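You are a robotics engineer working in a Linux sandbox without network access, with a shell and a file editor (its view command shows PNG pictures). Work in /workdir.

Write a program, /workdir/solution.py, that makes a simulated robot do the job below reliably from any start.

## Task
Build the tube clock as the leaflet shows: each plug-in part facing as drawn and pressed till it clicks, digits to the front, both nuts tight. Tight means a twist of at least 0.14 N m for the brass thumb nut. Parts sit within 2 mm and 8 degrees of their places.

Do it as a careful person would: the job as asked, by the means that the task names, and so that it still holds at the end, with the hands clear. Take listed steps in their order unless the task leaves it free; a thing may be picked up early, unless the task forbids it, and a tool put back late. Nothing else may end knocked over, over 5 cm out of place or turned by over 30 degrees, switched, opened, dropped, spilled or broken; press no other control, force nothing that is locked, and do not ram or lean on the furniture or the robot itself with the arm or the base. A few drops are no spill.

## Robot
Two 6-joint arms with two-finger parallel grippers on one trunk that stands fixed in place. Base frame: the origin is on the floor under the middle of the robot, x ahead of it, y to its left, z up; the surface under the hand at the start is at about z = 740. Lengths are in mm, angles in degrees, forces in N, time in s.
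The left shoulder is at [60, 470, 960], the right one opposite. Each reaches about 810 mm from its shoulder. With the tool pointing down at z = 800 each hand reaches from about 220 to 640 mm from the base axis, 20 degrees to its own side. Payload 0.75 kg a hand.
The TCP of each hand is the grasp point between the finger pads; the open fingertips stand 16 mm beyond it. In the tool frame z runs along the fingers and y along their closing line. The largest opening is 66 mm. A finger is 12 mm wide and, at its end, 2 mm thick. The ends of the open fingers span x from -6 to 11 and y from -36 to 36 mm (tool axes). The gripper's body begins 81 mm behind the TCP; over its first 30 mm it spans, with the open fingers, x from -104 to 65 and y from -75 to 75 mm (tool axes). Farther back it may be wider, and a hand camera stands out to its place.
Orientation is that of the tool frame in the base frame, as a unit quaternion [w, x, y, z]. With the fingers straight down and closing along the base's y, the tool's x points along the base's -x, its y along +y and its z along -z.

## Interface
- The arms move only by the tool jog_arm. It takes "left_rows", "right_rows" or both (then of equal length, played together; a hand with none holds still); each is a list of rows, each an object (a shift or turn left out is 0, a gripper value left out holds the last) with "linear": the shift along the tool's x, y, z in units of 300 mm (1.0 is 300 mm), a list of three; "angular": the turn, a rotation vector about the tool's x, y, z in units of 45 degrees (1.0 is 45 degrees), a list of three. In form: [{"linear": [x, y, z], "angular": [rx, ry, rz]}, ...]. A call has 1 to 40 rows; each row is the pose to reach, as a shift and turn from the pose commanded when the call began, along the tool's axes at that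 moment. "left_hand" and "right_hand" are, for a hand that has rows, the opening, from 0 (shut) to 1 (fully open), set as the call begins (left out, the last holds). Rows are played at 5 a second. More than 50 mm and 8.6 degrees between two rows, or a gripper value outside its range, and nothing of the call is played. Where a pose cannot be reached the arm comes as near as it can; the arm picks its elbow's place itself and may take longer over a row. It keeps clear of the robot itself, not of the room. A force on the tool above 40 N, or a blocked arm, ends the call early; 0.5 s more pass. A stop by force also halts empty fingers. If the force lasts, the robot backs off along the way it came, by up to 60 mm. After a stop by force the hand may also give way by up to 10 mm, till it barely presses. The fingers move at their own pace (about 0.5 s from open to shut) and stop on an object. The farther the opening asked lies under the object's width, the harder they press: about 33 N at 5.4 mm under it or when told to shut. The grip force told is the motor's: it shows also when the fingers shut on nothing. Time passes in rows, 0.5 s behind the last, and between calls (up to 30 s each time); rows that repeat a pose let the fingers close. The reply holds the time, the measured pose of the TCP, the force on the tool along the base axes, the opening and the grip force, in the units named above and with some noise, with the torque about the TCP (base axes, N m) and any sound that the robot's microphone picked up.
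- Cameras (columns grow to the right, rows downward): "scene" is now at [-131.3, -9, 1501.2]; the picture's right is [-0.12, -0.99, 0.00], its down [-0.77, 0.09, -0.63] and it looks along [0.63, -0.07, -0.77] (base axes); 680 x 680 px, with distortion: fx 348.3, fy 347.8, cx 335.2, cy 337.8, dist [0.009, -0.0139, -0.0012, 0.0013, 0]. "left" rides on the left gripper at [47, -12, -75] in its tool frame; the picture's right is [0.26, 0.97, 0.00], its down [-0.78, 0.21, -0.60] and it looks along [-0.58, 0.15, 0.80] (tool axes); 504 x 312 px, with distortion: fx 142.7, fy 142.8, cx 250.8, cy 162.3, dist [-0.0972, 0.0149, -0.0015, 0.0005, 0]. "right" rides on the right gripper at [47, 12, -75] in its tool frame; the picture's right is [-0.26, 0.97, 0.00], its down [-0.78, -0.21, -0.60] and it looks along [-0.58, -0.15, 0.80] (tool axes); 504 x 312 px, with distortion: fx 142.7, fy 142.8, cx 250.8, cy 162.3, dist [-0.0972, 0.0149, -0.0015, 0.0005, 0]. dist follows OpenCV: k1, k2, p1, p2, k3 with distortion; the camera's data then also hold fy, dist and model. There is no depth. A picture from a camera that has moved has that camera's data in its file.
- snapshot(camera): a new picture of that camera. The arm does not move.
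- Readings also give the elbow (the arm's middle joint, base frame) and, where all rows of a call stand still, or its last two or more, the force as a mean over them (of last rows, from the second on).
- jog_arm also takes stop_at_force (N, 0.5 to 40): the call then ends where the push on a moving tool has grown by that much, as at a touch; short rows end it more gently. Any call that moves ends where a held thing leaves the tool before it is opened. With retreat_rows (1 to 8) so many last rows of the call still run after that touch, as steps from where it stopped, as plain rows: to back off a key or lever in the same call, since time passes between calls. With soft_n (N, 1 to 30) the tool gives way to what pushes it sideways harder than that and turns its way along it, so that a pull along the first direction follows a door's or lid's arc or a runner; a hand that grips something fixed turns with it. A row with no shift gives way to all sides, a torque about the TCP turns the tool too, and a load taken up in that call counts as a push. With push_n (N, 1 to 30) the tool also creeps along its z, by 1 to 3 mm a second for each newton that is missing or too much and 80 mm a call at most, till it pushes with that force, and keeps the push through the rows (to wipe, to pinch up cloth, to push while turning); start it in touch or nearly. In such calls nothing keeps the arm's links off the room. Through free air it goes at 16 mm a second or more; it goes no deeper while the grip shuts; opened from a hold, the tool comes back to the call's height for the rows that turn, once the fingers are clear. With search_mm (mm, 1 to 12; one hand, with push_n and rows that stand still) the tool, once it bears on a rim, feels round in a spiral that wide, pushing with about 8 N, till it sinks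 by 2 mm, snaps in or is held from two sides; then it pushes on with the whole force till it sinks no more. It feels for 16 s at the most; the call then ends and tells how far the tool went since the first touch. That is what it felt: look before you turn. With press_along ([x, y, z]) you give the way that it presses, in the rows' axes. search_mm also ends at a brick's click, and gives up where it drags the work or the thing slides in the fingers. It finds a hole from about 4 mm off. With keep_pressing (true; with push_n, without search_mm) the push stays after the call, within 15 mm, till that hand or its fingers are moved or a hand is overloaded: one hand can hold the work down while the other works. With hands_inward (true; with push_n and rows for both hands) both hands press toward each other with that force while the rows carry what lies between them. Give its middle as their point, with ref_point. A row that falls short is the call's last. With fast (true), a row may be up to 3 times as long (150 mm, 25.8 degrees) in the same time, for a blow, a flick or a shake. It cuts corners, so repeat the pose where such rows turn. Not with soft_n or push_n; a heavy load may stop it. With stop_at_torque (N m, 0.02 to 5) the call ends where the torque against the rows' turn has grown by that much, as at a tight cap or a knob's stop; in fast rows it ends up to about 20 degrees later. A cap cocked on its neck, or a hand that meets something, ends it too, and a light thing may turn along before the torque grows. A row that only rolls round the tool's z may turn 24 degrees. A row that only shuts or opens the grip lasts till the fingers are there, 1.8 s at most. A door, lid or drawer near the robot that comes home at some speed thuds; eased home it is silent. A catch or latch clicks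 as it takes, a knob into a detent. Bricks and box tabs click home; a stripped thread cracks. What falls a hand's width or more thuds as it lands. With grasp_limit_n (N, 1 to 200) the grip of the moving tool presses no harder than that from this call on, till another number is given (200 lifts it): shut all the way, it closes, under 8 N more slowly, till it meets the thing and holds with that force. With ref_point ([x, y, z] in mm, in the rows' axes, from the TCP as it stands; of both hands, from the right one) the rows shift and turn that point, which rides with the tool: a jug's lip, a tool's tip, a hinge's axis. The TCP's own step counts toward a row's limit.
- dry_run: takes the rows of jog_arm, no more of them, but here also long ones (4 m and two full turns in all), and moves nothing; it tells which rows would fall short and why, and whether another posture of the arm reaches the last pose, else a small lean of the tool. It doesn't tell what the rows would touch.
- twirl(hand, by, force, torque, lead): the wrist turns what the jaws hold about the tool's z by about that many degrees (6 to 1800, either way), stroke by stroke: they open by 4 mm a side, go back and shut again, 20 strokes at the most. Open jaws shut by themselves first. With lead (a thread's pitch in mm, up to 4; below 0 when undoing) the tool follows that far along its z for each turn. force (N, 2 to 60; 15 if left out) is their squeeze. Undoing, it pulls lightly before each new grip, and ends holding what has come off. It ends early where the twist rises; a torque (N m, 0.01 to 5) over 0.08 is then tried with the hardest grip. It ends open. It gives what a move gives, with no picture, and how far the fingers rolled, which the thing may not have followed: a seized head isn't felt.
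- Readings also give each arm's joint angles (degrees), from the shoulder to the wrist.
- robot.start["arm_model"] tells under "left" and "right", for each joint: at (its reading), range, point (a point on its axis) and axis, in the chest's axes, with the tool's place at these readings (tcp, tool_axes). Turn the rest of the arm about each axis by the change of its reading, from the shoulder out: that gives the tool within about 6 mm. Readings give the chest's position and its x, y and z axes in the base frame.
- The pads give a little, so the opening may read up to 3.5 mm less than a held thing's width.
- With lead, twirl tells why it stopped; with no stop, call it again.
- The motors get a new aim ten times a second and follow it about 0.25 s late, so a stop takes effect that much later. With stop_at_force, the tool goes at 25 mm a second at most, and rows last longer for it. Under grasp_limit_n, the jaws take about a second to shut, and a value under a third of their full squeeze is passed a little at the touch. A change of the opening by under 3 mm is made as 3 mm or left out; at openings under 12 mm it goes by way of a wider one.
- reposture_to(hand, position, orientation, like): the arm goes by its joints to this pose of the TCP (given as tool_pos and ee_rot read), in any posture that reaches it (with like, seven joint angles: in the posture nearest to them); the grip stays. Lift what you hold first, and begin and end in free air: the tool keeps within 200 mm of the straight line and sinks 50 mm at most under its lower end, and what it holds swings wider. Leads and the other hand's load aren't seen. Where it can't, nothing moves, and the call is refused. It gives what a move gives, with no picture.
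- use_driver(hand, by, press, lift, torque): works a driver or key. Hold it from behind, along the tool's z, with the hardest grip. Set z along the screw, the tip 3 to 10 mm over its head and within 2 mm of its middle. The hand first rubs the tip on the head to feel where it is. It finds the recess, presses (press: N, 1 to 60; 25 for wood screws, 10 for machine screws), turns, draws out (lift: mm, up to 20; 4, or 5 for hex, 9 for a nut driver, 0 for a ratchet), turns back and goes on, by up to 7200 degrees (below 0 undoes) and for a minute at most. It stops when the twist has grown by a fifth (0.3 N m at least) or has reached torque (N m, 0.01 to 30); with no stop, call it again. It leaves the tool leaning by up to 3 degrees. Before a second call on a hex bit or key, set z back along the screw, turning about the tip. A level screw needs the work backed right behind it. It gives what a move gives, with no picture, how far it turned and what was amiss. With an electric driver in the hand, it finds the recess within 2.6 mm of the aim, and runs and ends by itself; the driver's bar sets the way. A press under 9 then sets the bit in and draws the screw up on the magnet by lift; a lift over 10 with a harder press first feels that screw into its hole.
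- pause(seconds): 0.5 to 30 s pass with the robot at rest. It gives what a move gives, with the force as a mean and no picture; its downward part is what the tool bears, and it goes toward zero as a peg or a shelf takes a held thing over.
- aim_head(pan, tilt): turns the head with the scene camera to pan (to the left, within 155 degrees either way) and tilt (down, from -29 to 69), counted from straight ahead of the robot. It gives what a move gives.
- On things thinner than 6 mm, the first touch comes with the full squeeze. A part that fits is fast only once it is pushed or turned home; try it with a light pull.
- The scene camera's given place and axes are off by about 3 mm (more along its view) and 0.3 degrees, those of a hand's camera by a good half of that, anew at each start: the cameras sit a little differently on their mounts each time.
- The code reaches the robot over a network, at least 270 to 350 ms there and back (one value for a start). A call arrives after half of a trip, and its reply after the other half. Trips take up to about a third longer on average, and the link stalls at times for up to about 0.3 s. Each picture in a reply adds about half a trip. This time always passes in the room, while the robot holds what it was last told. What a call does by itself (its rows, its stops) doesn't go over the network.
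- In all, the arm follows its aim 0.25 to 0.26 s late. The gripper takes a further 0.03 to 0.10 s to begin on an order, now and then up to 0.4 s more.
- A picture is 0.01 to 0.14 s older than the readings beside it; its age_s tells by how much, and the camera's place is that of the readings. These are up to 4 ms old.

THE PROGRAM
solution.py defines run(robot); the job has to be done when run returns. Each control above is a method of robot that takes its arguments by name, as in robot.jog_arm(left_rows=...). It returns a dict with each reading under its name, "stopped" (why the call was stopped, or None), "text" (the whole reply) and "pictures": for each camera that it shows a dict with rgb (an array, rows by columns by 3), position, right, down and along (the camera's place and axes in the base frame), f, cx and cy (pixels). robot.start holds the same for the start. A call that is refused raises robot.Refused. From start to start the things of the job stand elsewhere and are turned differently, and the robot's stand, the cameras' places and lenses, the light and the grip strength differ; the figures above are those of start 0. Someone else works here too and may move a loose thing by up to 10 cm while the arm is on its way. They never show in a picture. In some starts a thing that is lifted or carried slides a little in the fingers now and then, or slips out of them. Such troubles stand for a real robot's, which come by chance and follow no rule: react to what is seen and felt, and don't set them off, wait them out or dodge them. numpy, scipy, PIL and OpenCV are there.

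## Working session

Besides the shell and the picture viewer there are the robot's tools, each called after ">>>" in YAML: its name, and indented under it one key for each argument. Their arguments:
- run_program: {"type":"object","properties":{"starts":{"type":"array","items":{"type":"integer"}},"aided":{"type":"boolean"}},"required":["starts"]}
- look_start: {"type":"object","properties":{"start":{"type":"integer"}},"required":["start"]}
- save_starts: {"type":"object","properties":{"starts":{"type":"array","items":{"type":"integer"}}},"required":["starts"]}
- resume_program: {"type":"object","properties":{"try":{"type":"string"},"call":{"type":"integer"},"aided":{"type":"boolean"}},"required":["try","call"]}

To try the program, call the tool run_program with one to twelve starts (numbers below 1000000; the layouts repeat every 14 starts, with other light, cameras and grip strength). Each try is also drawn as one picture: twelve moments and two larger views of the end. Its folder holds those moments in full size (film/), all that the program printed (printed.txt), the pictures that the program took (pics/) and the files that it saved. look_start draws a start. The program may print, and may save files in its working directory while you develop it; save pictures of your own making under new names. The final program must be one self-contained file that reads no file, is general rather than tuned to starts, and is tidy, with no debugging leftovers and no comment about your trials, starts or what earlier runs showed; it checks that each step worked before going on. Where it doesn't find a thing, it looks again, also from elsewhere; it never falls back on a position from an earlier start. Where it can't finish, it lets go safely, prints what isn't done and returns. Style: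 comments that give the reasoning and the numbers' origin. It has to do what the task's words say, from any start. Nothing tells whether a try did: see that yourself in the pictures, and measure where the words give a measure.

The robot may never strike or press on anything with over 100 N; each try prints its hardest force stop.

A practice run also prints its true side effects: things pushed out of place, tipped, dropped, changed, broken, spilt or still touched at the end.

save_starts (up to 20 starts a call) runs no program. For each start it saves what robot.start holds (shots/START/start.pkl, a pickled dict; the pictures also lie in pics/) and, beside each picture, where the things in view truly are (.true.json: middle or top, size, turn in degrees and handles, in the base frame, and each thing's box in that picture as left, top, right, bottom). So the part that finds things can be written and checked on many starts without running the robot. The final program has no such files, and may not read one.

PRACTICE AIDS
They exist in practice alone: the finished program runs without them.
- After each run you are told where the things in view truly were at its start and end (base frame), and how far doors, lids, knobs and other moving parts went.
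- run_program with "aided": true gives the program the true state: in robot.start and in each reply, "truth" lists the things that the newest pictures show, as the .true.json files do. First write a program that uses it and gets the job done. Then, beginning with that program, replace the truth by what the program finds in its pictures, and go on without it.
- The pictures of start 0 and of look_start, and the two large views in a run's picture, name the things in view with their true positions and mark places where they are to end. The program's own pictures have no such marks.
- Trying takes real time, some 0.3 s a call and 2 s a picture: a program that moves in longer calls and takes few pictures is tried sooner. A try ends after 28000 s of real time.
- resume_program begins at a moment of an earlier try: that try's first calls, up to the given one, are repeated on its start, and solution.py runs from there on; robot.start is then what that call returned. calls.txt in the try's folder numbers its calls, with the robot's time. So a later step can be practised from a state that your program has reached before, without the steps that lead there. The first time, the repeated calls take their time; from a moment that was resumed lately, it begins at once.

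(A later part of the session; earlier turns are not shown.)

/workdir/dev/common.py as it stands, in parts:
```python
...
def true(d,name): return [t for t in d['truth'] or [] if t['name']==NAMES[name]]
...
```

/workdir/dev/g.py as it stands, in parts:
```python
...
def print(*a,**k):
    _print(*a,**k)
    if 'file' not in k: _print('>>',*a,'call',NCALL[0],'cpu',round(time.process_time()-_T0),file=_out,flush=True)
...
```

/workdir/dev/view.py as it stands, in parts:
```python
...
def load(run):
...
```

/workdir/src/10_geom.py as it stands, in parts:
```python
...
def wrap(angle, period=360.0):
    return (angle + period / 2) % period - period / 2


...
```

```bash
cd /workdir; for s in 1 2 3 4 5 6; do echo "--- $s"; awk '/took/{printf "\n%s %s:", $2,$3; next} /held #/{match($0,/moved \[[^]]*\]/); m=substr($0,RSTART+7,RLENGTH-8); split(m,a," "); match($0,/err \[[^]]*\]/); e=substr($0,RSTART+5,RLENGTH-6); split(e,b," "); printf " (%s %s r%s|%s)", a[1],a[3],a[5],b[3]} /press|felt/{printf " *"} END{print ""}' runs/032_start$s/out.txt; done
```

```text
--- 1

base open: (0.6 -0.2 r-0.9|0.5)
chip open: (0.6 0.5 r-0.4|-2.3) (0.1 -0.1 r0.2|-1.7) * *
red module:
red module: (-0.9 0.0 r0.1|-1.3) (-0.1 -0.1 r-0.2|-1.0) * * (-0.0 -0.0 r-0.1|-1.1) (-0.1 0.1 r-0.2|-1.1) (0.0 -0.0 r0.0|-0.9) * * * (0.4 -0.1 r0.4|-1.7) * *
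blue module:
blue module: (-0.5 -0.3 r1.0|-0.9) (0.0 0.0 r0.0|-1.0) * *
buzzer open: (-1.2 0.1 r0.1|-0.0) (0.2 -0.1 r-0.0|-0.3) * *
sleeve open: (-1.1 -0.3 r0.0|-0.6) (0.0 -0.0 r-0.1|-0.5) (0.0 0.0 r0.0|-0.5) (0.0 0.0 r0.0|-0.2)
sleeve open: (-0.3 0.0 r-0.2|-1.3) (0.0 -0.0 r0.0|-0.8) (-0.0 -0.0 r-0.0|-1.1) (0.0 0.0 r0.0|-1.5)
plate open: (0.3 -1.3 r0.3|-0.4) (0.1 -0.0 r0.1|-0.4) (0.1 0.2 r0.3|-0.5) (-0.4 -0.4 r-2.2|-0.1) * (-2.7 -1.0 r-6.5|-1.3) (0.3 -1.2 r-4.9|0.1)
nut open: (-2.3 -0.2 r-0.6|-1.0) (0.1 -0.1 r-0.1|-1.0) (0.4 -0.2 r0.2|-1.2) * (-0.4 0.1 r-0.0|-1.9) (-0.1 0.0 r-0.1|-1.5)
nut open: (0.2 0.3 r-0.7|-1.5) (0.1 -0.1 r0.1|-1.6) (0.1 -0.0 r0.0|-1.3) * (0.4 -0.1 r-0.1|-1.7) (-0.0 0.0 r-0.0|-2.0)
--- 2

blue module:
base open: (0.8 -0.2 r0.4|0.2)
chip open: (-2.9 -0.2 r0.1|-0.4) (-0.0 0.1 r-0.3|-0.1) * * (0.1 -0.4 r0.7|-0.6) (-0.4 0.2 r-0.1|-1.0) (0.8 -0.4 r0.7|-0.9) * * * (-1.3 -0.5 r-1.1|-3.2) (-0.2 0.4 r-0.4|-0.1) (0.1 -0.2 r0.3|0.1) * * (0.6 -0.6 r1.6|0.8) * *
red module: (0.2 -0.3 r0.6|-0.8) (-0.1 0.0 r-0.2|-1.0) * *
blue module: (0.4 0.1 r0.3|-1.4) (0.0 -0.1 r0.0|-0.7) * *
buzzer open:
buzzer open: (0.2 0.3 r0.4|-0.5) (-0.4 -0.4 r-0.4|0.1) * * (-2.1 -0.5 r-0.2|-2.9) * *
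sleeve open: (-0.2 -0.1 r-0.1|-0.5) (-0.0 -0.0 r-0.1|-0.4) (0.1 0.0 r0.1|-0.3) (0.0 0.0 r0.0|-0.6)
sleeve open: (-0.7 -0.1 r-0.1|-0.6) (0.0 -0.0 r0.0|-1.3) (-0.0 -0.1 r-0.1|-0.6) * (0.6 -0.1 r1.1|-1.5) (-0.1 -0.1 r-0.2|-1.4) * (-0.0 0.1 r0.1|-1.0) (-0.2 0.1 r0.0|-1.2)
--- 3

base open: (0.2 -0.3 r-0.8|0.0)
chip open: (-1.6 -0.3 r0.7|-0.1) (-0.2 0.2 r-0.3|-0.1) * * (0.1 -0.2 r0.3|-0.5) (-0.0 0.0 r0.4|-0.8) (-0.1 0.1 r-0.3|-0.9) * * * (-0.1 -0.2 r0.4|-0.8) * *
red module: (-2.9 -0.6 r0.5|0.1) (-0.0 -0.2 r-0.1|0.2) * * (-0.3 -0.1 r0.2|-0.8) (-0.1 -0.1 r0.0|-0.6) (-0.2 0.0 r-0.3|-0.9) * * *
blue module: (-0.1 -0.0 r-0.2|-1.1) (0.2 -0.1 r0.2|-0.9) * * (1.3 0.7 r-0.0|2.7)
--- 4

base open: (1.1 -0.7 r-0.3|-0.1)
chip open: (-1.0 0.9 r-1.5|-0.7) (0.4 0.1 r0.3|-1.1) * *
red module: (1.6 0.1 r0.7|0.5) (-0.9 0.2 r-0.6|0.4) * *
blue module: (1.3 0.3 r0.4|-0.8) (0.0 0.0 r0.0|-0.8) * * (0.0 0.0 r0.0|-0.8) * *
buzzer open: (0.6 0.3 r-0.1|-1.1) (-0.0 -0.0 r-0.0|-0.8) * *
sleeve open: (0.5 0.6 r-0.2|0.7) (-0.1 -0.1 r-0.1|1.3) (0.1 0.1 r0.2|0.3) * (0.0 0.0 r0.0|0.4) (0.0 0.0 r0.0|0.3)
sleeve open: (0.0 0.0 r0.0|-0.4) (0.5 0.0 r-0.3|-0.3) (0.0 0.0 r0.0|0.0) * (1.0 -0.2 r0.5|0.2) (0.0 0.0 r0.0|0.2)
plate open: (-0.8 -0.0 r-1.8|3.0) (-0.1 -0.1 r-0.4|2.9) (-0.1 0.0 r-0.0|3.1) (0.9 1.6 r3.8|0.2)
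nut open: (-0.7 0.1 r-0.6|-0.2) (-0.1 -0.3 r-0.0|0.1) (0.3 0.2 r0.2|0.2) (-0.0 0.0 r-0.0|0.4)
nut open:
nut open: (-0.5 0.3 r-0.7|0.3) (-0.2 -0.0 r-0.0|0.2) (0.5 -0.0 r1.1|-0.6) * (0.6 0.1 r-1.0|-1.1) (-0.0 -0.1 r-0.0|-0.4)
--- 5

base open: (-0.4 -0.1 r-1.0|0.1)
chip open: (-2.2 -0.4 r0.1|-2.8) (0.8 -0.6 r0.8|-2.3) * * (-0.6 0.4 r-0.3|-2.9) * *
red module: (-2.2 -0.6 r0.5|-0.6) (0.0 -0.1 r-0.0|-0.2) * *
blue module: (0.1 -0.2 r-0.4|-1.9) (0.0 -0.2 r0.0|-1.0) * *
buzzer open: (-1.3 -0.4 r-0.1|-1.5) (0.0 0.1 r0.0|-1.5) * *
sleeve open: (-1.6 -0.2 r0.2|0.1) (-0.1 -0.1 r-0.2|-0.6) (-0.1 -0.1 r-0.1|-0.3) * (0.0 0.0 r0.0|-0.7) (0.0 0.0 r0.0|-0.2)
sleeve open: (0.2 -0.4 r-0.2|-3.1) (-0.0 0.0 r-0.1|-2.7) (0.1 -0.1 r0.0|-3.0) * (0.2 0.4 r0.2|-3.7) (-0.1 -0.1 r-0.1|-3.5)
plate open: (-0.5 -1.3 r-0.4|-0.5) (-1.3 -2.9 r-7.2|2.7) (0.2 0.4 r0.6|2.3) (-0.4 -0.7 r-2.7|1.9) * (-1.3 -2.1 r-7.0|0.8) (-0.3 -1.5 r-4.4|0.1)
--- 6

chip open:
base open: (0.3 -0.0 r0.0|0.0)
chip open: (-0.8 -0.5 r0.5|-1.8) (-0.4 0.1 r-0.7|-2.2) * * (0.0 0.4 r-0.1|-2.3) * *
red module: (-0.3 -0.0 r0.7|1.0) (-0.1 0.0 r-0.0|0.5) * * (-0.3 -0.1 r-0.3|0.5) (0.0 0.2 r0.2|0.4) (0.0 -0.1 r0.0|0.4) * *
blue module:
```

```bash
cd /workdir; awk '/== tighten call 454/{f=1} f' runs/032_start4/out.txt | cut -c1-120 | head -12; grep '^   T' runs/030*/out.txt runs/031*/out.txt | cut -d: -f2 | cut -c1-100; python - <<'E'
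import sys; sys.path.insert(0,'dev')
from common import *
for run in ('032_start4','030','031'):
  S=load(run)
  for i,d in enumerate(S):
    if d['tag'] in('grip_nut','tighten','scene','face_tube') and d['truth']:
        b=true(d,'base'); n=true(d,'nut')
        if b and n and (run!='032_start4' or 81<i<100): print(run,i,d['tag'],d['call'],b[0]['yaw'],[(t['foot_top_z'],wrap(t['yaw']-b[0]['yaw'])) for t in n])
E
```

```text
== tighten call 454
   base #95 0.68 0.94 moved [1.7 1.2 -0.2 0.3] err [-0.7 3.2 -0.5] -0.5
   base #96 0.83 0.98 moved [1.2 -2.0 0.2 -0.6] err [0.5 1.1 -0.3] -0.0
   T 0.09 spin 87.89 lag 0.81 F [-1.7 -1.7 0.5] other T -0.01 [0.4 -0.8 -0.2]
   T 0.08 spin 92.92 lag 0.78 F [0.9 0.9 0.5] other T -0.02 [0.6 0.2 0.2]
   T 0.15 spin 97.32 lag 1.38 F [-1.2 -0.7 -0.2] other T -0.05 [1.2 0.0 0.2]
   T 0.15 spin 102.22 lag 1.48 F [0.3 0.1 0.1] other T -0.05 [1.2 -0.4 -0.5]
   T 0.18 spin 107.0 lag 1.7 F [-0.7 0.1 0.4] other T -0.01 [0.1 0.7 -1.2]
   T 0.27 spin 111.7 lag 2.0 F [-0.5 0.8 0.2] other T -0.03 [1.7 0.5 -0.3]
   T 0.27 spin 116.58 lag 2.12 F [0.2 0.3 0.0] other T -0.04 [0.9 0.4 -0.2]
>> nut: tight at 0.27 N m call 483 cpu 161
== tighten call 483
   T 0.08 spin 113.9 lag 1.87 F [-0.1 1.3 0.2] other T 0.0 [0.3 -0.5 0.5]
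   T 0.12 spin 118.52 lag 2.26 F [-0.8 -1.6 0.0] other T -0.02 [0.7 0.7 -0.2]
   T 0.07 spin 123.9 lag 1.88 F [-0.3 0.2 0.0] other T -0.01 [0.5 0.4 -0.7]
   T 0.11 spin 128.72 lag 2.05 F [-0.4 0.0 0.5] other T 0.03 [0.9 0.6 -0.2]
   T 0.14 spin 133.62 lag 2.15 F [-0.1 -1.0 -0.5] other T 0.01 [1.0 -0.3 0.0]
   T 0.12 spin 138.45 lag 2.33 F [-1.1 -0.9 -1.0] other T -0.01 [1.3 -0.7 -0.2]
   T 0.2 spin 143.1 lag 2.67 F [-0.3 1.6 -0.8] other T 0.0 [1.8 -1.1 -0.1]
   T 0.23 spin 147.48 lag 3.29 F [-0.4 -0.8 -0.6] other T -0.03 [1.1 0.6 -0.2]
   T 0.23 spin 152.68 lag 3.1 F [-1.2 0.5 -0.3] other T -0.01 [0.1 -1.0 -0.1]
   T 0.03 spin 174.89 lag 0.0 F [1.8 -1.8 -0.1] other T -0.03 [-0.3 1.7 -0.6]
   T 0.03 spin 174.89 lag 0.0 F [1.9 -1.5 -0.7] other T -0.01 [-0.1 1.6 0.0]
   T 0.08 spin 174.99 lag 0.0 F [1.2 -1.9 0.7] other T 0.01 [0.9 1.4 -0.3]
   T 0.07 spin 174.89 lag 0.0 F [2.3 -2.5 -0.4] other T 0.0 [0.3 0.8 -0.7]
   T 0.05 spin 174.9 lag 0.0 F [2.1 -2.7 1.0] other T -0.05 [-0.9 1.6 0.5]
   T 0.06 spin 174.88 lag 0.0 F [1.5 -1.5 0.4] other T 0.01 [-0.5 1.3 -0.5]
   T 0.09 spin 174.75 lag 0.0 F [3.3 -2.3 2.2] other T 0.02 [-0.2 0.8 -0.2]
   T 0.11 spin 174.79 lag 0.0 F [2.4 -2.3 3.1] other T 0.01 [0.6 -0.2 0.8]
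   T 0.07 spin 174.96 lag 0.0 F [3.2 -1.5 0.8] other T -0.01 [0.0 0.4 -0.9]
   T 0.08 spin 174.93 lag 0.0 F [3.9 -1.5 4.8] other T -0.05 [-0.5 1.7 -1.0]
   T 0.11 spin 174.98 lag 0.0 F [3.7 -1.4 2.7] other T -0.02 [-0.5 0.4 -0.9]
   T 0.11 spin 175.36 lag 0.0 F [5.0 -3.0 5.1] other T 0.0 [-0.3 0.6 0.3]
   T 0.03 spin 175.1 lag 0.0 F [4.2 -1.0 2.6] other T -0.02 [-1.0 -0.6 2.0]
   T 0.1 spin 174.96 lag 0.0 F [5.6 -2.5 5.5] other T -0.04 [-1.3 -0.1 0.2]
   T 0.11 spin 174.96 lag 0.0 F [5.1 -0.7 4.5] other T -0.03 [-0.7 -0.4 0.8]
   T 0.1 spin 174.78 lag 0.0 F [6.0 -1.8 5.8] other T -0.02 [-0.8 -0.7 1.4]
   T 0.09 spin 174.85 lag 0.0 F [7.3 -3.0 6.4] other T -0.02 [-1.8 -1.1 1.4]
   T 0.09 spin 174.87 lag 0.0 F [4.2 0.7 5.3] other T -0.04 [-1.3 -1.3 1.4]
   T 0.11 spin 174.69 lag 0.0 F [7.5 -3.1 6.6] other T -0.04 [-1.4 -0.9 0.8]
   T 0.13 spin 174.73 lag 0.0 F [7.2 -2.7 7.5] other T 0.01 [-1.9 0.7 2.0]
   T 0.05 spin -161.52 lag 1.38 F [1.2 -0.7 -1.0] other T -0.04 [-0.2 0.6 -0.1]
   T 0.08 spin -156.63 lag 1.49 F [0.8 0.2 -1.0] other T -0.06 [-0.1 1.0 0.5]
   T 0.09 spin -151.41 lag 1.27 F [-1.4 -0.4 -0.4] other T -0.05 [0.1 1.3 -0.1]
   T 0.08 spin -146.81 lag 1.67 F [0.7 -2.2 0.4] other T -0.05 [0.0 0.2 -1.3]
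   T 0.07 spin -141.42 lag 1.28 F [-0.2 0.6 0.7] other T -0.06 [0.2 0.6 -0.1]
   T 0.07 spin -136.49 lag 1.35 F [0.2 1.7 0.2] other T -0.06 [-0.1 -1.1 0.3]
   T 0.13 spin -131.72 lag 1.58 F [1.0 -0.5 0.2] other T -0.08 [-0.6 0.2 -0.2]
   T 0.17 spin -127.1 lag 1.96 F [1.3 -1.2 0.1] other T -0.04 [-1.3 0.1 0.0]
   T 0.14 spin -122.13 lag 1.99 F [-0.2 1.1 0.3] other T -0.06 [-0.7 -0.8 -0.5]
   T 0.21 spin -117.44 lag 2.3 F [1.5 -1.8 -0.3] other T -0.04 [-0.8 1.1 -0.8]
   T 0.26 spin -112.29 lag 2.15 F [0.6 -1.6 -0.8] other T -0.03 [-1.2 0.5 0.1]
   T 0.2 spin -107.31 lag 2.17 F [2.0 -1.1 -1.1] other T -0.01 [-0.9 -0.1 0.0]
   T 0.15 spin -102.09 lag 1.96 F [0.3 -0.7 -0.4] other T 0.01 [-1.2 0.5 0.6]
   T 0.09 spin -96.7 lag 1.56 F [0.8 -0.7 -0.7] other T 0.04 [0.4 0.3 0.6]
   T 0.09 spin -91.32 lag 1.18 F [0.4 0.7 0.4] other T 0.02 [-1.1 0.0 -0.1]
   T 0.18 spin -87.02 lag 1.89 F [2.8 -3.7 -0.1] other T 0.01 [-0.5 0.7 -0.3]
032_start4 82 grip_nut 371 -94.0 [([780.0, 793.0], 136.0), ([740.0, 753.0], -162.0)]
032_start4 83 grip_nut 382 -94.0 [([780.0, 793.0], -164.0), ([740.0, 753.0], -162.0)]
032_start4 94 grip_nut 446 -101.0 [([779.0, 792.0], 109.0), ([784.0, 797.0], -180.0)]
032_start4 95 tighten 458 -101.0 [([779.0, 792.0], 109.0), ([784.0, 797.0], -119.0)]
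032_start4 96 grip_nut 466 -102.0 [([779.0, 792.0], 110.0), ([784.0, 797.0], -117.0)]
032_start4 97 tighten 488 -104.0 [([779.0, 792.0], 94.0), ([784.0, 797.0], -115.0)]
032_start4 98 grip_nut 496 -104.0 [([780.0, 793.0], 94.0), ([784.0, 797.0], -115.0)]
032_start4 99 scene 532 -104.0 [([779.0, 792.0], 94.0), ([783.0, 796.0], 164.0)]
030 7 grip_nut 436 -94.0 [([784.0, 797.0], 48.0)]
030 8 grip_nut 447 -94.0 [([784.0, 797.0], 110.0)]
030 9 grip_nut 457 -94.0 [([783.0, 796.0], 172.0)]
030 10 grip_nut 467 -94.0 [([782.0, 795.0], -128.0)]
030 11 grip_nut 477 -94.0 [([782.0, 795.0], -67.0)]
030 12 grip_nut 488 -94.0 [([781.0, 794.0], -7.0)]
030 13 grip_nut 498 -94.0 [([780.0, 793.0], 53.0)]
030 14 grip_nut 509 -93.0 [([780.0, 793.0], 112.0)]
030 15 tighten 520 -93.0 [([779.0, 792.0], 12.0), ([780.0, 793.0], 54.0)]
030 16 grip_nut 528 -93.0 [([779.0, 793.0], 12.0), ([780.0, 793.0], 53.0)]
030 17 tighten 555 -94.0 [([779.0, 792.0], -10.0), ([780.0, 793.0], 53.0)]
030 18 grip_nut 563 -94.0 [([779.0, 792.0], -11.0), ([780.0, 793.0], 53.0)]
031 0 tighten 555 -94.0 [([779.0, 792.0], -10.0), ([780.0, 793.0], 53.0)]
031 1 grip_nut 561 -94.0 [([780.0, 793.0], -11.0), ([779.0, 793.0], 53.0)]
031 2 face_tube 594 -95.0 [([779.0, 792.0], -10.0), ([779.0, 792.0], 19.0)]
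031 3 face_tube 597 -95.0 [([779.0, 792.0], -10.0), ([779.0, 792.0], 19.0)]
031 4 face_tube 600 -95.0 [([779.0, 792.0], -10.0), ([779.0, 792.0], 19.0)]
031 13 face_tube 640 -95.0 [([779.0, 792.0], -10.0), ([779.0, 792.0], 19.0)]
031 14 face_tube 643 -95.0 [([779.0, 792.0], -10.0), ([779.0, 792.0], 19.0)]
031 15 face_tube 646 -95.0 [([779.0, 792.0], -10.0), ([779.0, 792.0], 19.0)]
031 23 face_tube 684 -95.0 [([779.0, 792.0], -10.0), ([779.0, 792.0], 19.0)]
```

```bash
cd /workdir; ls; wc -l src/*.py dev/*.py; cat dev/build.sh; cat src/10_geom.py src/20_vision.py
```

```text
dev
pics
runs
shots
solution.py
src
start0
v
    76 src/10_geom.py
   368 src/20_vision.py
   106 src/30_things.py
   156 src/40_look.py
   254 src/50_arm.py
    75 src/55_room.py
    52 src/60_calib.py
   120 src/70_bench.py
    99 src/75_plan.py
   236 src/80_job.py
   344 src/85_steps.py
    29 src/90_run.py
     8 dev/b1.py
    12 dev/ba1.py
    37 dev/ba2.py
    24 dev/ba3.py
    35 dev/ba4.py
    37 dev/basefit.py
    26 dev/basefit2.py
    12 dev/basefit3.py
    32 dev/basefit4.py
    47 dev/common.py
    19 dev/det.py
    17 dev/e1.py
    23 dev/e10.py
    19 dev/e11.py
    22 dev/e12.py
    16 dev/e13.py
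    14 dev/e14.py
    23 dev/e15.py
    34 dev/e16.py
    19 dev/e17.py
    17 dev/e2.py
    13 dev/e3.py
    24 dev/e4.py
    35 dev/e5.py
    18 dev/e6.py
    39 dev/e7.py
    21 dev/e8.py
    16 dev/e9.py
    35 dev/fingers.py
    72 dev/fingers2.py
    50 dev/fingers3.py
   120 dev/g.py
    25 dev/gam.py
    18 dev/gam2.py
   119 dev/h.py
    17 dev/j1.py
    14 dev/j2.py
    14 dev/j3.py
    18 dev/j4.py
    22 dev/k1.py
    10 dev/kin1.py
    44 dev/kin2.py
    17 dev/kin3.py
    22 dev/lay.py
    59 dev/lib0.py
    25 dev/mv.py
    23 dev/mv2.py
    11 dev/ov.py
    31 dev/parts.py
    13 dev/pl.py
    19 dev/pl2.py
    29 dev/pln.py
     8 dev/prof.py
    13 dev/q1.py
    23 dev/q2.py
     7 dev/q3.py
    10 dev/q4.py
     7 dev/q5.py
    14 dev/r1.py
    25 dev/shape.py
    11 dev/show.py
    20 dev/t1.py
    26 dev/tube.py
    29 dev/tube2.py
    30 dev/tube3.py
    27 dev/view.py
     4 dev/x.py
  3655 total
#!/bin/bash
cd /workdir; cat src/[0-9]*.py "$@" > solution.py
import time

import cv2
import numpy as np
from scipy.ndimage import map_coordinates
from scipy.optimize import least_squares
from scipy.spatial.transform import Rotation

# ----------------------------------------------------------------------------
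# Poses.  A pose is a 4 x 4 matrix; lengths are in mm, angles in degrees.
# ----------------------------------------------------------------------------

X, Y, Z = np.eye(3)


def turn(vector):
    """The 3 x 3 matrix of a rotation vector."""
    return cv2.Rodrigues(np.radians(np.asarray(vector, float)))[0]


def turn_of(matrix):
    """The rotation vector of a rotation matrix or a pose."""
    return Rotation.from_matrix(matrix[:3, :3]).as_rotvec(degrees=True)


def pose(place=(0, 0, 0), axes=None):
    out = np.eye(4)
    out[:3, 3] = place
    if axes is not None:
        out[:3, :3] = axes[:3, :3]
    return out


def level(x, y, z, yaw=0.0):
    """The pose of a thing that stands upright."""
    return pose((x, y, z), turn(Z * yaw))


def inv(frame):
    return pose(-frame[:3, :3].T @ frame[:3, 3], frame[:3, :3].T)


def carry(frame, points):
    """Points given in a frame, as seen from outside of it."""
    return np.asarray(points, float) @ frame[:3, :3].T + frame[:3, 3]


def shifted(frame, by):
    return pose(frame[:3, 3] + by, frame)


def nudged(frame, step):
    """A frame shifted by step[:3] and turned about its origin by step[3:]."""
    return pose(frame[:3, 3] + step[:3], turn(step[3:]) @ frame[:3, :3])


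def gap(frame, other):
    """The step that takes other to frame."""
    return np.r_[frame[:3, 3] - other[:3, 3], turn_of(frame[:3, :3] @ other[:3, :3].T)]


def yaw_of(frame):
    return np.degrees(np.arctan2(frame[1, 0] - frame[0, 1], frame[0, 0] + frame[1, 1]))


def tilt_of(frame):
    return np.degrees(np.arccos(np.clip(frame[2, 2], -1, 1)))


def wrap(angle, period=360.0):
    return (angle + period / 2) % period - period / 2


def norm(vector):
    return float(np.linalg.norm(vector))


# ----------------------------------------------------------------------------
# Seeing.  A thing is measured by drawing its model as the camera would see it
# and moving the model until drawing and picture agree.
# ----------------------------------------------------------------------------

# Four rays a pixel, on a turned grid so that edges fall in quarter-pixel steps.
SUB_PIXELS = np.array([(-1, -3), (3, -1), (1, 3), (-3, 1)]) / 8.0
FAR = np.float32(1e6)
SHEEN = 6


def blur(image, sigma):
    if sigma <= 0:
        return image
    return cv2.GaussianBlur(image, (0, 0), sigma, borderType=cv2.BORDER_REPLICATE).reshape(image.shape)


def grow(mask, pixels):
    disc = cv2.getStructuringElement(cv2.MORPH_ELLIPSE, (2 * pixels + 1, 2 * pixels + 1))
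    return cv2.dilate(mask.astype(np.uint8), disc) > 0


class Lens:
    """A camera's pixels and their rays, with OpenCV's distortion model."""

    def __init__(self, picture):
        self.height, self.width = picture["rgb"].shape[:2]
        self.focus = np.array([picture["f"], picture.get("fy", picture["f"])])
        self.middle = np.array([picture["cx"], picture["cy"]])
        self.dist = np.array(picture.get("dist", np.zeros(5)), float)
        grid = np.stack(np.meshgrid(np.arange(self.width), np.arange(self.height)), -1)
        rays = self.rays(grid)[..., :2]
        by_row, by_column = np.gradient(rays, axis=(0, 1))
        slope = np.stack([by_column, by_row], -1)
        self.flat = rays.astype(np.float32)
        self.sub = np.stack([rays + slope @ offset for offset in SUB_PIXELS]).astype(np.float32)
        self.stretch = np.linalg.inv(slope).astype(np.float32)
        self.blur = 0.8
        self.widest = 1.3 * np.linalg.norm(rays, axis=-1).max()

    def bend(self, flat):
        k1, k2, p1, p2, k3 = self.dist
        x, y = flat[..., 0], flat[..., 1]
        r2 = x * x + y * y
        scale = 1 + r2 * (k1 + r2 * (k2 + r2 * k3))
        return np.stack([x * scale + 2 * p1 * x * y + p2 * (r2 + 2 * x * x),
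                         y * scale + 2 * p2 * x * y + p1 * (r2 + 2 * y * y)], -1)

    def rays(self, pixels):
        wanted = (np.asarray(pixels, float) - self.middle) / self.focus
        flat = wanted.copy()
        for _ in range(25):
            flat -= 0.8 * (self.bend(flat) - wanted)
        return np.concatenate([flat, np.ones_like(flat[..., :1])], -1)

    def pixels(self, points):
        """Where points in the camera's frame fall; those behind it land outside the picture."""
        flat = points[..., :2] / np.maximum(points[..., 2:], 1e-3)
        flat = flat / np.maximum(np.linalg.norm(flat, axis=-1, keepdims=True) / self.widest, 1)
        return self.bend(flat) * self.focus + self.middle

    def window(self, points, margin):
        """The part of the picture that holds these points, as left, top, right, bottom."""
        at = self.pixels(points)
        size = (self.width, self.height)
        return (*np.clip(np.floor(at.min(0) - margin), 0, size).astype(int),
                *np.clip(np.ceil(at.max(0) + margin + 1), 0, size).astype(int))


class Solid:
    """An upright prism.  Its outline and its holes are (x, y, radius) or (x, y, half length, half width).

    top, side and inner name its paints; faces with the same name share one colour.
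    A lying one has y and z swapped.
    """

    def __init__(self, outline, low, high, top, side=None, holes=(), inner=None, lying=False):
        self.outline, self.low, self.high, self.holes = outline, low, high, holes
        self.order = [0, 2, 1] if lying else [0, 1, 2]
        self.top, self.side = top, side or top
        self.inner = inner or self.side
        x, y, a, b = *outline[:3], outline[-1]
        if len(outline) == 3:
            rim = [(1.083 * np.cos(t), 1.083 * np.sin(t)) for t in np.arange(8) * np.pi / 4]
        else:
            rim = [(i, j) for i in (-1, -0.5, 0, 0.5, 1) for j in (-1, 1)]
        self.corners = np.array([(x + a * i, y + b * j, z) for i, j in rim for z in (low, high)])[:, self.order]

    def moved(self, *by):
        x, y, z = np.take(by, self.order)

        def shift(shape):
            return (shape[0] + x, shape[1] + y) + tuple(shape[2:])
        return Solid(shift(self.outline), self.low + z, self.high + z, self.top, self.side,
                     [shift(hole) for hole in self.holes], self.inner, self.order[1] == 2)


def crossing(shape, eye, dx, dy):
    """Where rays enter and leave an upright outline, and whether they do so through its ends."""
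    ex, ey = np.float32(eye[0] - shape[0]), np.float32(eye[1] - shape[1])
    if len(shape) == 3:
        square = dx * dx + dy * dy
        middle = -(ex * dx + ey * dy) / square
        rest = np.float32(shape[2] ** 2) * square - (ex * dy - ey * dx) ** 2
        half = np.sqrt(np.maximum(rest, 0)) / square
        return np.where(rest > 0, middle - half, FAR), middle + half, False, False
    mid_x, mid_y = -ex / dx, -ey / dy
    half_x, half_y = np.float32(shape[2]) / np.abs(dx), np.float32(shape[3]) / np.abs(dy)
    in_x, in_y, out_x, out_y = mid_x - half_x, mid_y - half_y, mid_x + half_x, mid_y + half_y
    return np.maximum(in_x, in_y), np.minimum(out_x, out_y), in_x > in_y, out_x < out_y


def draw(solids, seen, lens, window):
    """Casts rays at solids whose pose in the camera's frame is seen.

    Gives each ray's face number (0: none) and depth, and the faces as (paint, kind).
    """
    left, top, right, bottom = window
    flat = lens.sub[:, top:bottom, left:right]
    axes = seen[:3, :3].astype(np.float32)
    rays = [flat[..., 0] * axes[0, k] + flat[..., 1] * axes[1, k] + axes[2, k] for k in range(3)]
    for ray in rays:
        ray[np.abs(ray) < 1e-6] = 1e-6
    depth = np.full(flat.shape[:3], FAR, np.float32)
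    label = np.zeros(flat.shape[:3], np.int32)
    faces = {None: 0}

    def face(paint, kind):
        return faces.setdefault((paint, kind), len(faces))

    def wall(paint, kind, ends):
        if ends is False:
            return face(paint, kind)
        return np.where(ends, face(paint, kind + " end"), face(paint, kind))

    for solid in solids:
        a, b, c, d = lens.window(carry(seen, solid.corners), 2)
        part = np.s_[:, max(b - top, 0):max(d - top, 0), max(a - left, 0):max(c - left, 0)]
        dx, dy, dz = (rays[k][part] for k in solid.order)
        eye = inv(seen)[solid.order, 3]
        if not dx.size:
            continue
        upper, lower = np.float32(solid.high - eye[2]) / dz, np.float32(solid.low - eye[2]) / dz
        lid, floor = np.minimum(upper, lower), np.maximum(upper, lower)
        enter, leave, ends, _ = crossing(solid.outline, eye, dx, dy)
        hit = np.maximum(lid, enter)
        what = np.where(lid >= enter, face(solid.top, "top"), wall(solid.side, "side", ends))
        for hole in solid.holes:
            enter, beyond, _, ends = crossing(hole, eye, dx, dy)
            inside = (enter < hit) & (hit < beyond)
            hit = np.where(inside, beyond, hit)
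            what = np.where(inside, wall(solid.inner, "inner", ends), what)
        nearer = (hit > 0) & (hit <= np.minimum(floor, leave)) & (hit < depth[part])
        np.copyto(depth[part], hit, where=nearer)
        np.copyto(label[part], what, where=nearer)
    return label, depth, list(faces)[1:]


def corners_of(solids):
    return np.concatenate([solid.corners for solid in solids])


def nominal(faces):
    """The faces' colours under even light; walls get a good half of what tops get."""
    return np.array([np.multiply(PAINTS[paint], 1.0 if kind == "top" else 0.55) for paint, kind in faces],
                    np.float32).reshape(-1, 3)


class Shot:
    """A picture, the pose of its camera and the pixels that show something else than the work."""

    def __init__(self, rgb, lens, camera, hidden=None):
        self.image = np.asarray(rgb, np.float32)
        self.lens, self.camera = lens, camera
        self.hidden = np.zeros(self.image.shape[:2], bool) if hidden is None else hidden
        self.kept = {}

    def pixels(self, points):
        return self.lens.pixels(carry(inv(self.camera), points))

    def on_level(self, pixels, height):
        """The points at that height that show in these pixels."""
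        rays = self.lens.rays(pixels) @ self.camera[:3, :3].T
        return self.camera[:3, 3] + rays * (height - self.camera[2, 3]) / rays[..., 2:]

    def cover(self, solids, frame, margin=2):
        """The pixels that solids at this pose would fill."""
        seen = inv(self.camera) @ frame
        left, top, right, bottom = window = self.lens.window(carry(seen, corners_of(solids)), 2)
        mask = np.zeros_like(self.hidden)
        mask[top:bottom, left:right] = draw(solids, seen, self.lens, window)[0].any(0)
        return grow(mask, margin)

    def without(self, mask):
        return Shot(self.image, self.lens, self.camera, self.hidden | mask)

    def usual_colour(self, window):
        left, top, right, bottom = window
        return np.median(self.image[top:bottom:2, left:right:2].reshape(-1, 3), 0)

    def detail(self, soft):
        """The picture without its slow changes, and the square of that."""
        if soft not in self.kept:
            free = (~self.hidden).astype(np.float32)
            image = Match.spread(self.image, free, soft + 0.1)
            image = (image - Match.spread(image, free, 4 + soft)) * free[..., None]
            self.kept[soft] = image, (image ** 2).sum(-1)
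        return self.kept[soft]

    def contrast(self, size, soft):
        """The free pixels, the table with things of that size wiped off it, what was wiped off, and their products."""
        width = 2 * int(1.6 * 2 ** np.ceil(np.log2(max(size, 8)))) + 1
        if (width, soft) not in self.kept:
            free = (~self.hidden).astype(np.float32)
            filled = np.where(self.hidden[..., None], Match.spread(self.image, free, width / 6, True), self.image)
            ground = cv2.medianBlur(np.clip(filled, 0, 255).astype(np.uint8), width) * free[..., None]
            rest = Match.spread(self.image, free, soft) * free[..., None] - ground
            self.kept[width, soft] = free, ground, rest, [(a * b).sum(-1) for a, b in (
                (rest, rest), (rest, ground), (ground, ground))]
        return self.kept[width, soft]


class Match:
    """A model at one pose, laid over a picture that is softened by soft pixels."""

    def __init__(self, shot, solids, frame, soft=0.0, window=None, stiff=3.0):
        self.frame, self.shot = frame, shot
        self.seen = inv(shot.camera) @ frame
        self.window = window or shot.lens.window(carry(self.seen, corners_of(solids)), 5 + 2.5 * soft)
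        left, top, right, bottom = self.window
        self.part = np.s_[top:bottom, left:right]
        self.score = self.shown = self.area = 0.0
        if min(right - left, bottom - top) < 6:
            return
        label, self.depth, self.faces = draw(solids, self.seen, shot.lens, self.window)
        size, count = label.shape[1:], len(self.faces) + 1
        slots = np.arange(size[0] * size[1]).reshape(size) * count
        shares = np.bincount((slots + label).ravel(), minlength=slots.size * count).astype(np.float32)
        self.sigma = float(np.hypot(shot.lens.blur, soft))
        self.shares = shares = blur(shares.reshape(*size, count) / len(SUB_PIXELS), self.sigma)
        free = (~shot.hidden[self.part]).astype(np.float32)
        self.body = 1 - shares[..., 0]
        self.area = float((self.body * free).sum())
        if self.area < 8:
            return
        self.shown = self.area / float(self.body.sum())
        self.image = self.spread(shot.image[self.part], free, soft)
        # What lies behind the thing is taken to go on from around it.
        around = free * (self.body < 0.04)
        self.ground = self.spread(self.image, around, 1.5 + soft, always=True)
        self.weight = free * (blur(self.body, 1.0 + 0.5 * soft) > 0.02)
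        self.paint(stiff)

    @staticmethod
    def spread(image, known, sigma, always=False):
        """A blur that draws on the known pixels alone; with always it fills the whole window."""
        if sigma <= 0:
            return image
        stack = np.dstack([image * known[..., None], known])
        sums = blur(stack, sigma)
        if always:
            sums += 0.01 * blur(stack, 2.5 * sigma) + 1e-4 * stack.mean((0, 1))
        return sums[..., :3] / np.maximum(sums[..., 3:], 1e-9)

    def paint(self, stiff):
        """Light differs from face to face, so each gets the colour that fits best; stiff pixels' worth
        of its nominal colour keeps the small ones sensible."""
        used = self.weight > 0
        shares = self.shares[used][:, 1:]
        rest = (self.image - self.shares[..., :1] * self.ground)[used]
        expected = nominal(self.faces)
        plain = shares @ expected
        self.gain = (plain * rest).sum() / max((plain * plain).sum(), 1e-6)
        self.colours = np.linalg.solve(shares.T @ shares + stiff * np.eye(len(expected)),
                                       shares.T @ rest + stiff * self.gain * expected).astype(np.float32)
        self.own = self.shares[..., 1:] @ self.colours
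        # Sheen and shadow change the colours slowly across a face.
        lit = (self.image - self.shares[..., :1] * self.ground) * self.own * self.weight[..., None]
        sums = blur(np.dstack([lit, self.own ** 2 * self.weight[..., None]]), SHEEN * self.sigma)
        self.own *= (sums[..., :3] + 20) / (sums[..., 3:] + 20)
        self.drawn = self.own + self.shares[..., :1] * self.ground
        self.error = self.edges(self.image - self.drawn)
        # The score is the share of the picture's edges that the drawing explains.
        left_over = (self.error ** 2).sum(-1)[used].sum()
        self.score = 1 - float(left_over / max((self.edges(self.image) ** 2).sum(-1)[used].sum(), 1e-6))

    def edges(self, image):
        """Takes out slow changes, such as shadows and sheen."""
        known = self.weight[..., None]
        sigma = 2.5 * self.sigma
        return (image - blur(image * known, sigma) / np.maximum(blur(known, sigma), 1e-4)) * known

    def equations(self):
        """The normal equations for a step of the pose (mm and degrees, in the camera's outer frame)."""
        lens, camera = self.shot.lens, self.shot.camera
        reach = int(2 * self.sigma + 1.5)
        depth = self.depth.min(0)
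        nearby = cv2.erode(depth, np.ones((2 * reach + 1, 2 * reach + 1), np.uint8))
        depth = np.where(depth < FAR, cv2.erode(depth, np.ones((3, 3), np.uint8)), nearby)
        used = (self.weight > 0) & (depth < FAR)
        slopes = []
        for axis in (1, 0):
            slope = np.gradient(self.own, axis=axis) - self.ground * np.gradient(self.body, axis=axis)[..., None]
            slopes.append(self.edges(slope)[used])
        flat, depth = lens.flat[self.part][used], depth[used]
        across = np.zeros((len(flat), 2, 3), np.float32)
        across[:, 0, 0] = across[:, 1, 1] = 1
        across[:, :, 2] = -flat
        per_mm = (lens.stretch[self.part][used] @ across / depth[:, None, None]) @ camera[:3, :3].T
        arms = carry(camera, np.c_[flat, np.ones(len(flat))] * depth[:, None]) - self.frame[:3, 3]
        flow = np.concatenate([per_mm, np.radians(np.cross(arms[:, None], per_mm))], -1)
        rows = -np.stack(slopes, -1) @ flow
        error = self.error[used]
        # Errors well above the usual ones come from things that the model lacks, and count less.
        size = blur((self.error ** 2).sum(-1), 1.0)[used] / 3
        usual = max(float(np.median(size)), 2.0)
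        weight = 1 / (usual + 0.25 * size) / (4 * np.pi * self.sigma ** 2)
        weighted = (rows * weight[:, None, None]).reshape(-1, 6)
        return weighted.T @ rows.reshape(-1, 6), weighted.T @ error.ravel()


def score_of(match):
    return match.score


def model_error(solids, frame, camera):
    """The covariance that a pose has at the least, as a model's edges are only right to some 0.3 mm.

    That much of its size goes into its distance and its turn in the picture, and more into its slant.
    """
    corners = carry(frame, corners_of(solids))
    middle = (corners.min(0) + corners.max(0)) / 2
    share = 0.3 / np.sqrt(((corners - middle) ** 2).sum(1).mean())
    sight = middle - camera[:3, 3]
    along = sight / norm(sight)
    across = np.linalg.svd(along[None])[2][1:]
    modes = [np.r_[sight, 0, 0, 0]] + [np.r_[np.cross(axis, frame[:3, 3] - middle), np.degrees(axis)]
                                       for axis in (along, *2 * across)]
    return share ** 2 * np.transpose(modes) @ np.array(modes)


def fit(shot, solids, frame, doubt, softs=(2.0, 0.7, 0.0), prior=None, rounds=4, judged=1.2):
    """Moves solids from frame to where the picture shows them.

    doubt tells by how many mm and degrees the prior pose may be off.  The answer is a Match with the
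    pose's information matrix as sure.  It is scored in a picture so soft that lettering does not count.
    """
    prior = frame if prior is None else prior
    pull = np.diag(1 / np.square(np.asarray(doubt, float)))
    sure, floor = pull, model_error(solids, frame, shot.camera)
    for soft in softs:
        for _ in range(rounds):
            match = Match(shot, solids, frame, soft)
            if not match.shown:
                break
            information, urge = match.equations()
            trust = np.linalg.inv(np.eye(6) + information @ floor)
            sure = pull + trust @ information
            step = np.linalg.solve(sure, trust @ urge - pull @ gap(frame, prior))
            before = shot.pixels(carry(frame, solids[0].corners))
            moved = np.median(np.linalg.norm(shot.pixels(carry(nudged(frame, step), solids[0].corners)) - before, axis=-1))
            frame = nudged(frame, step * min(1, (1.5 + 1.5 * soft) / max(moved, 1e-6)))
            if moved < 0.06 + 0.2 * soft:
                break
    match = Match(shot, solids, frame, judged)
    match.sure = sure
    return match
```

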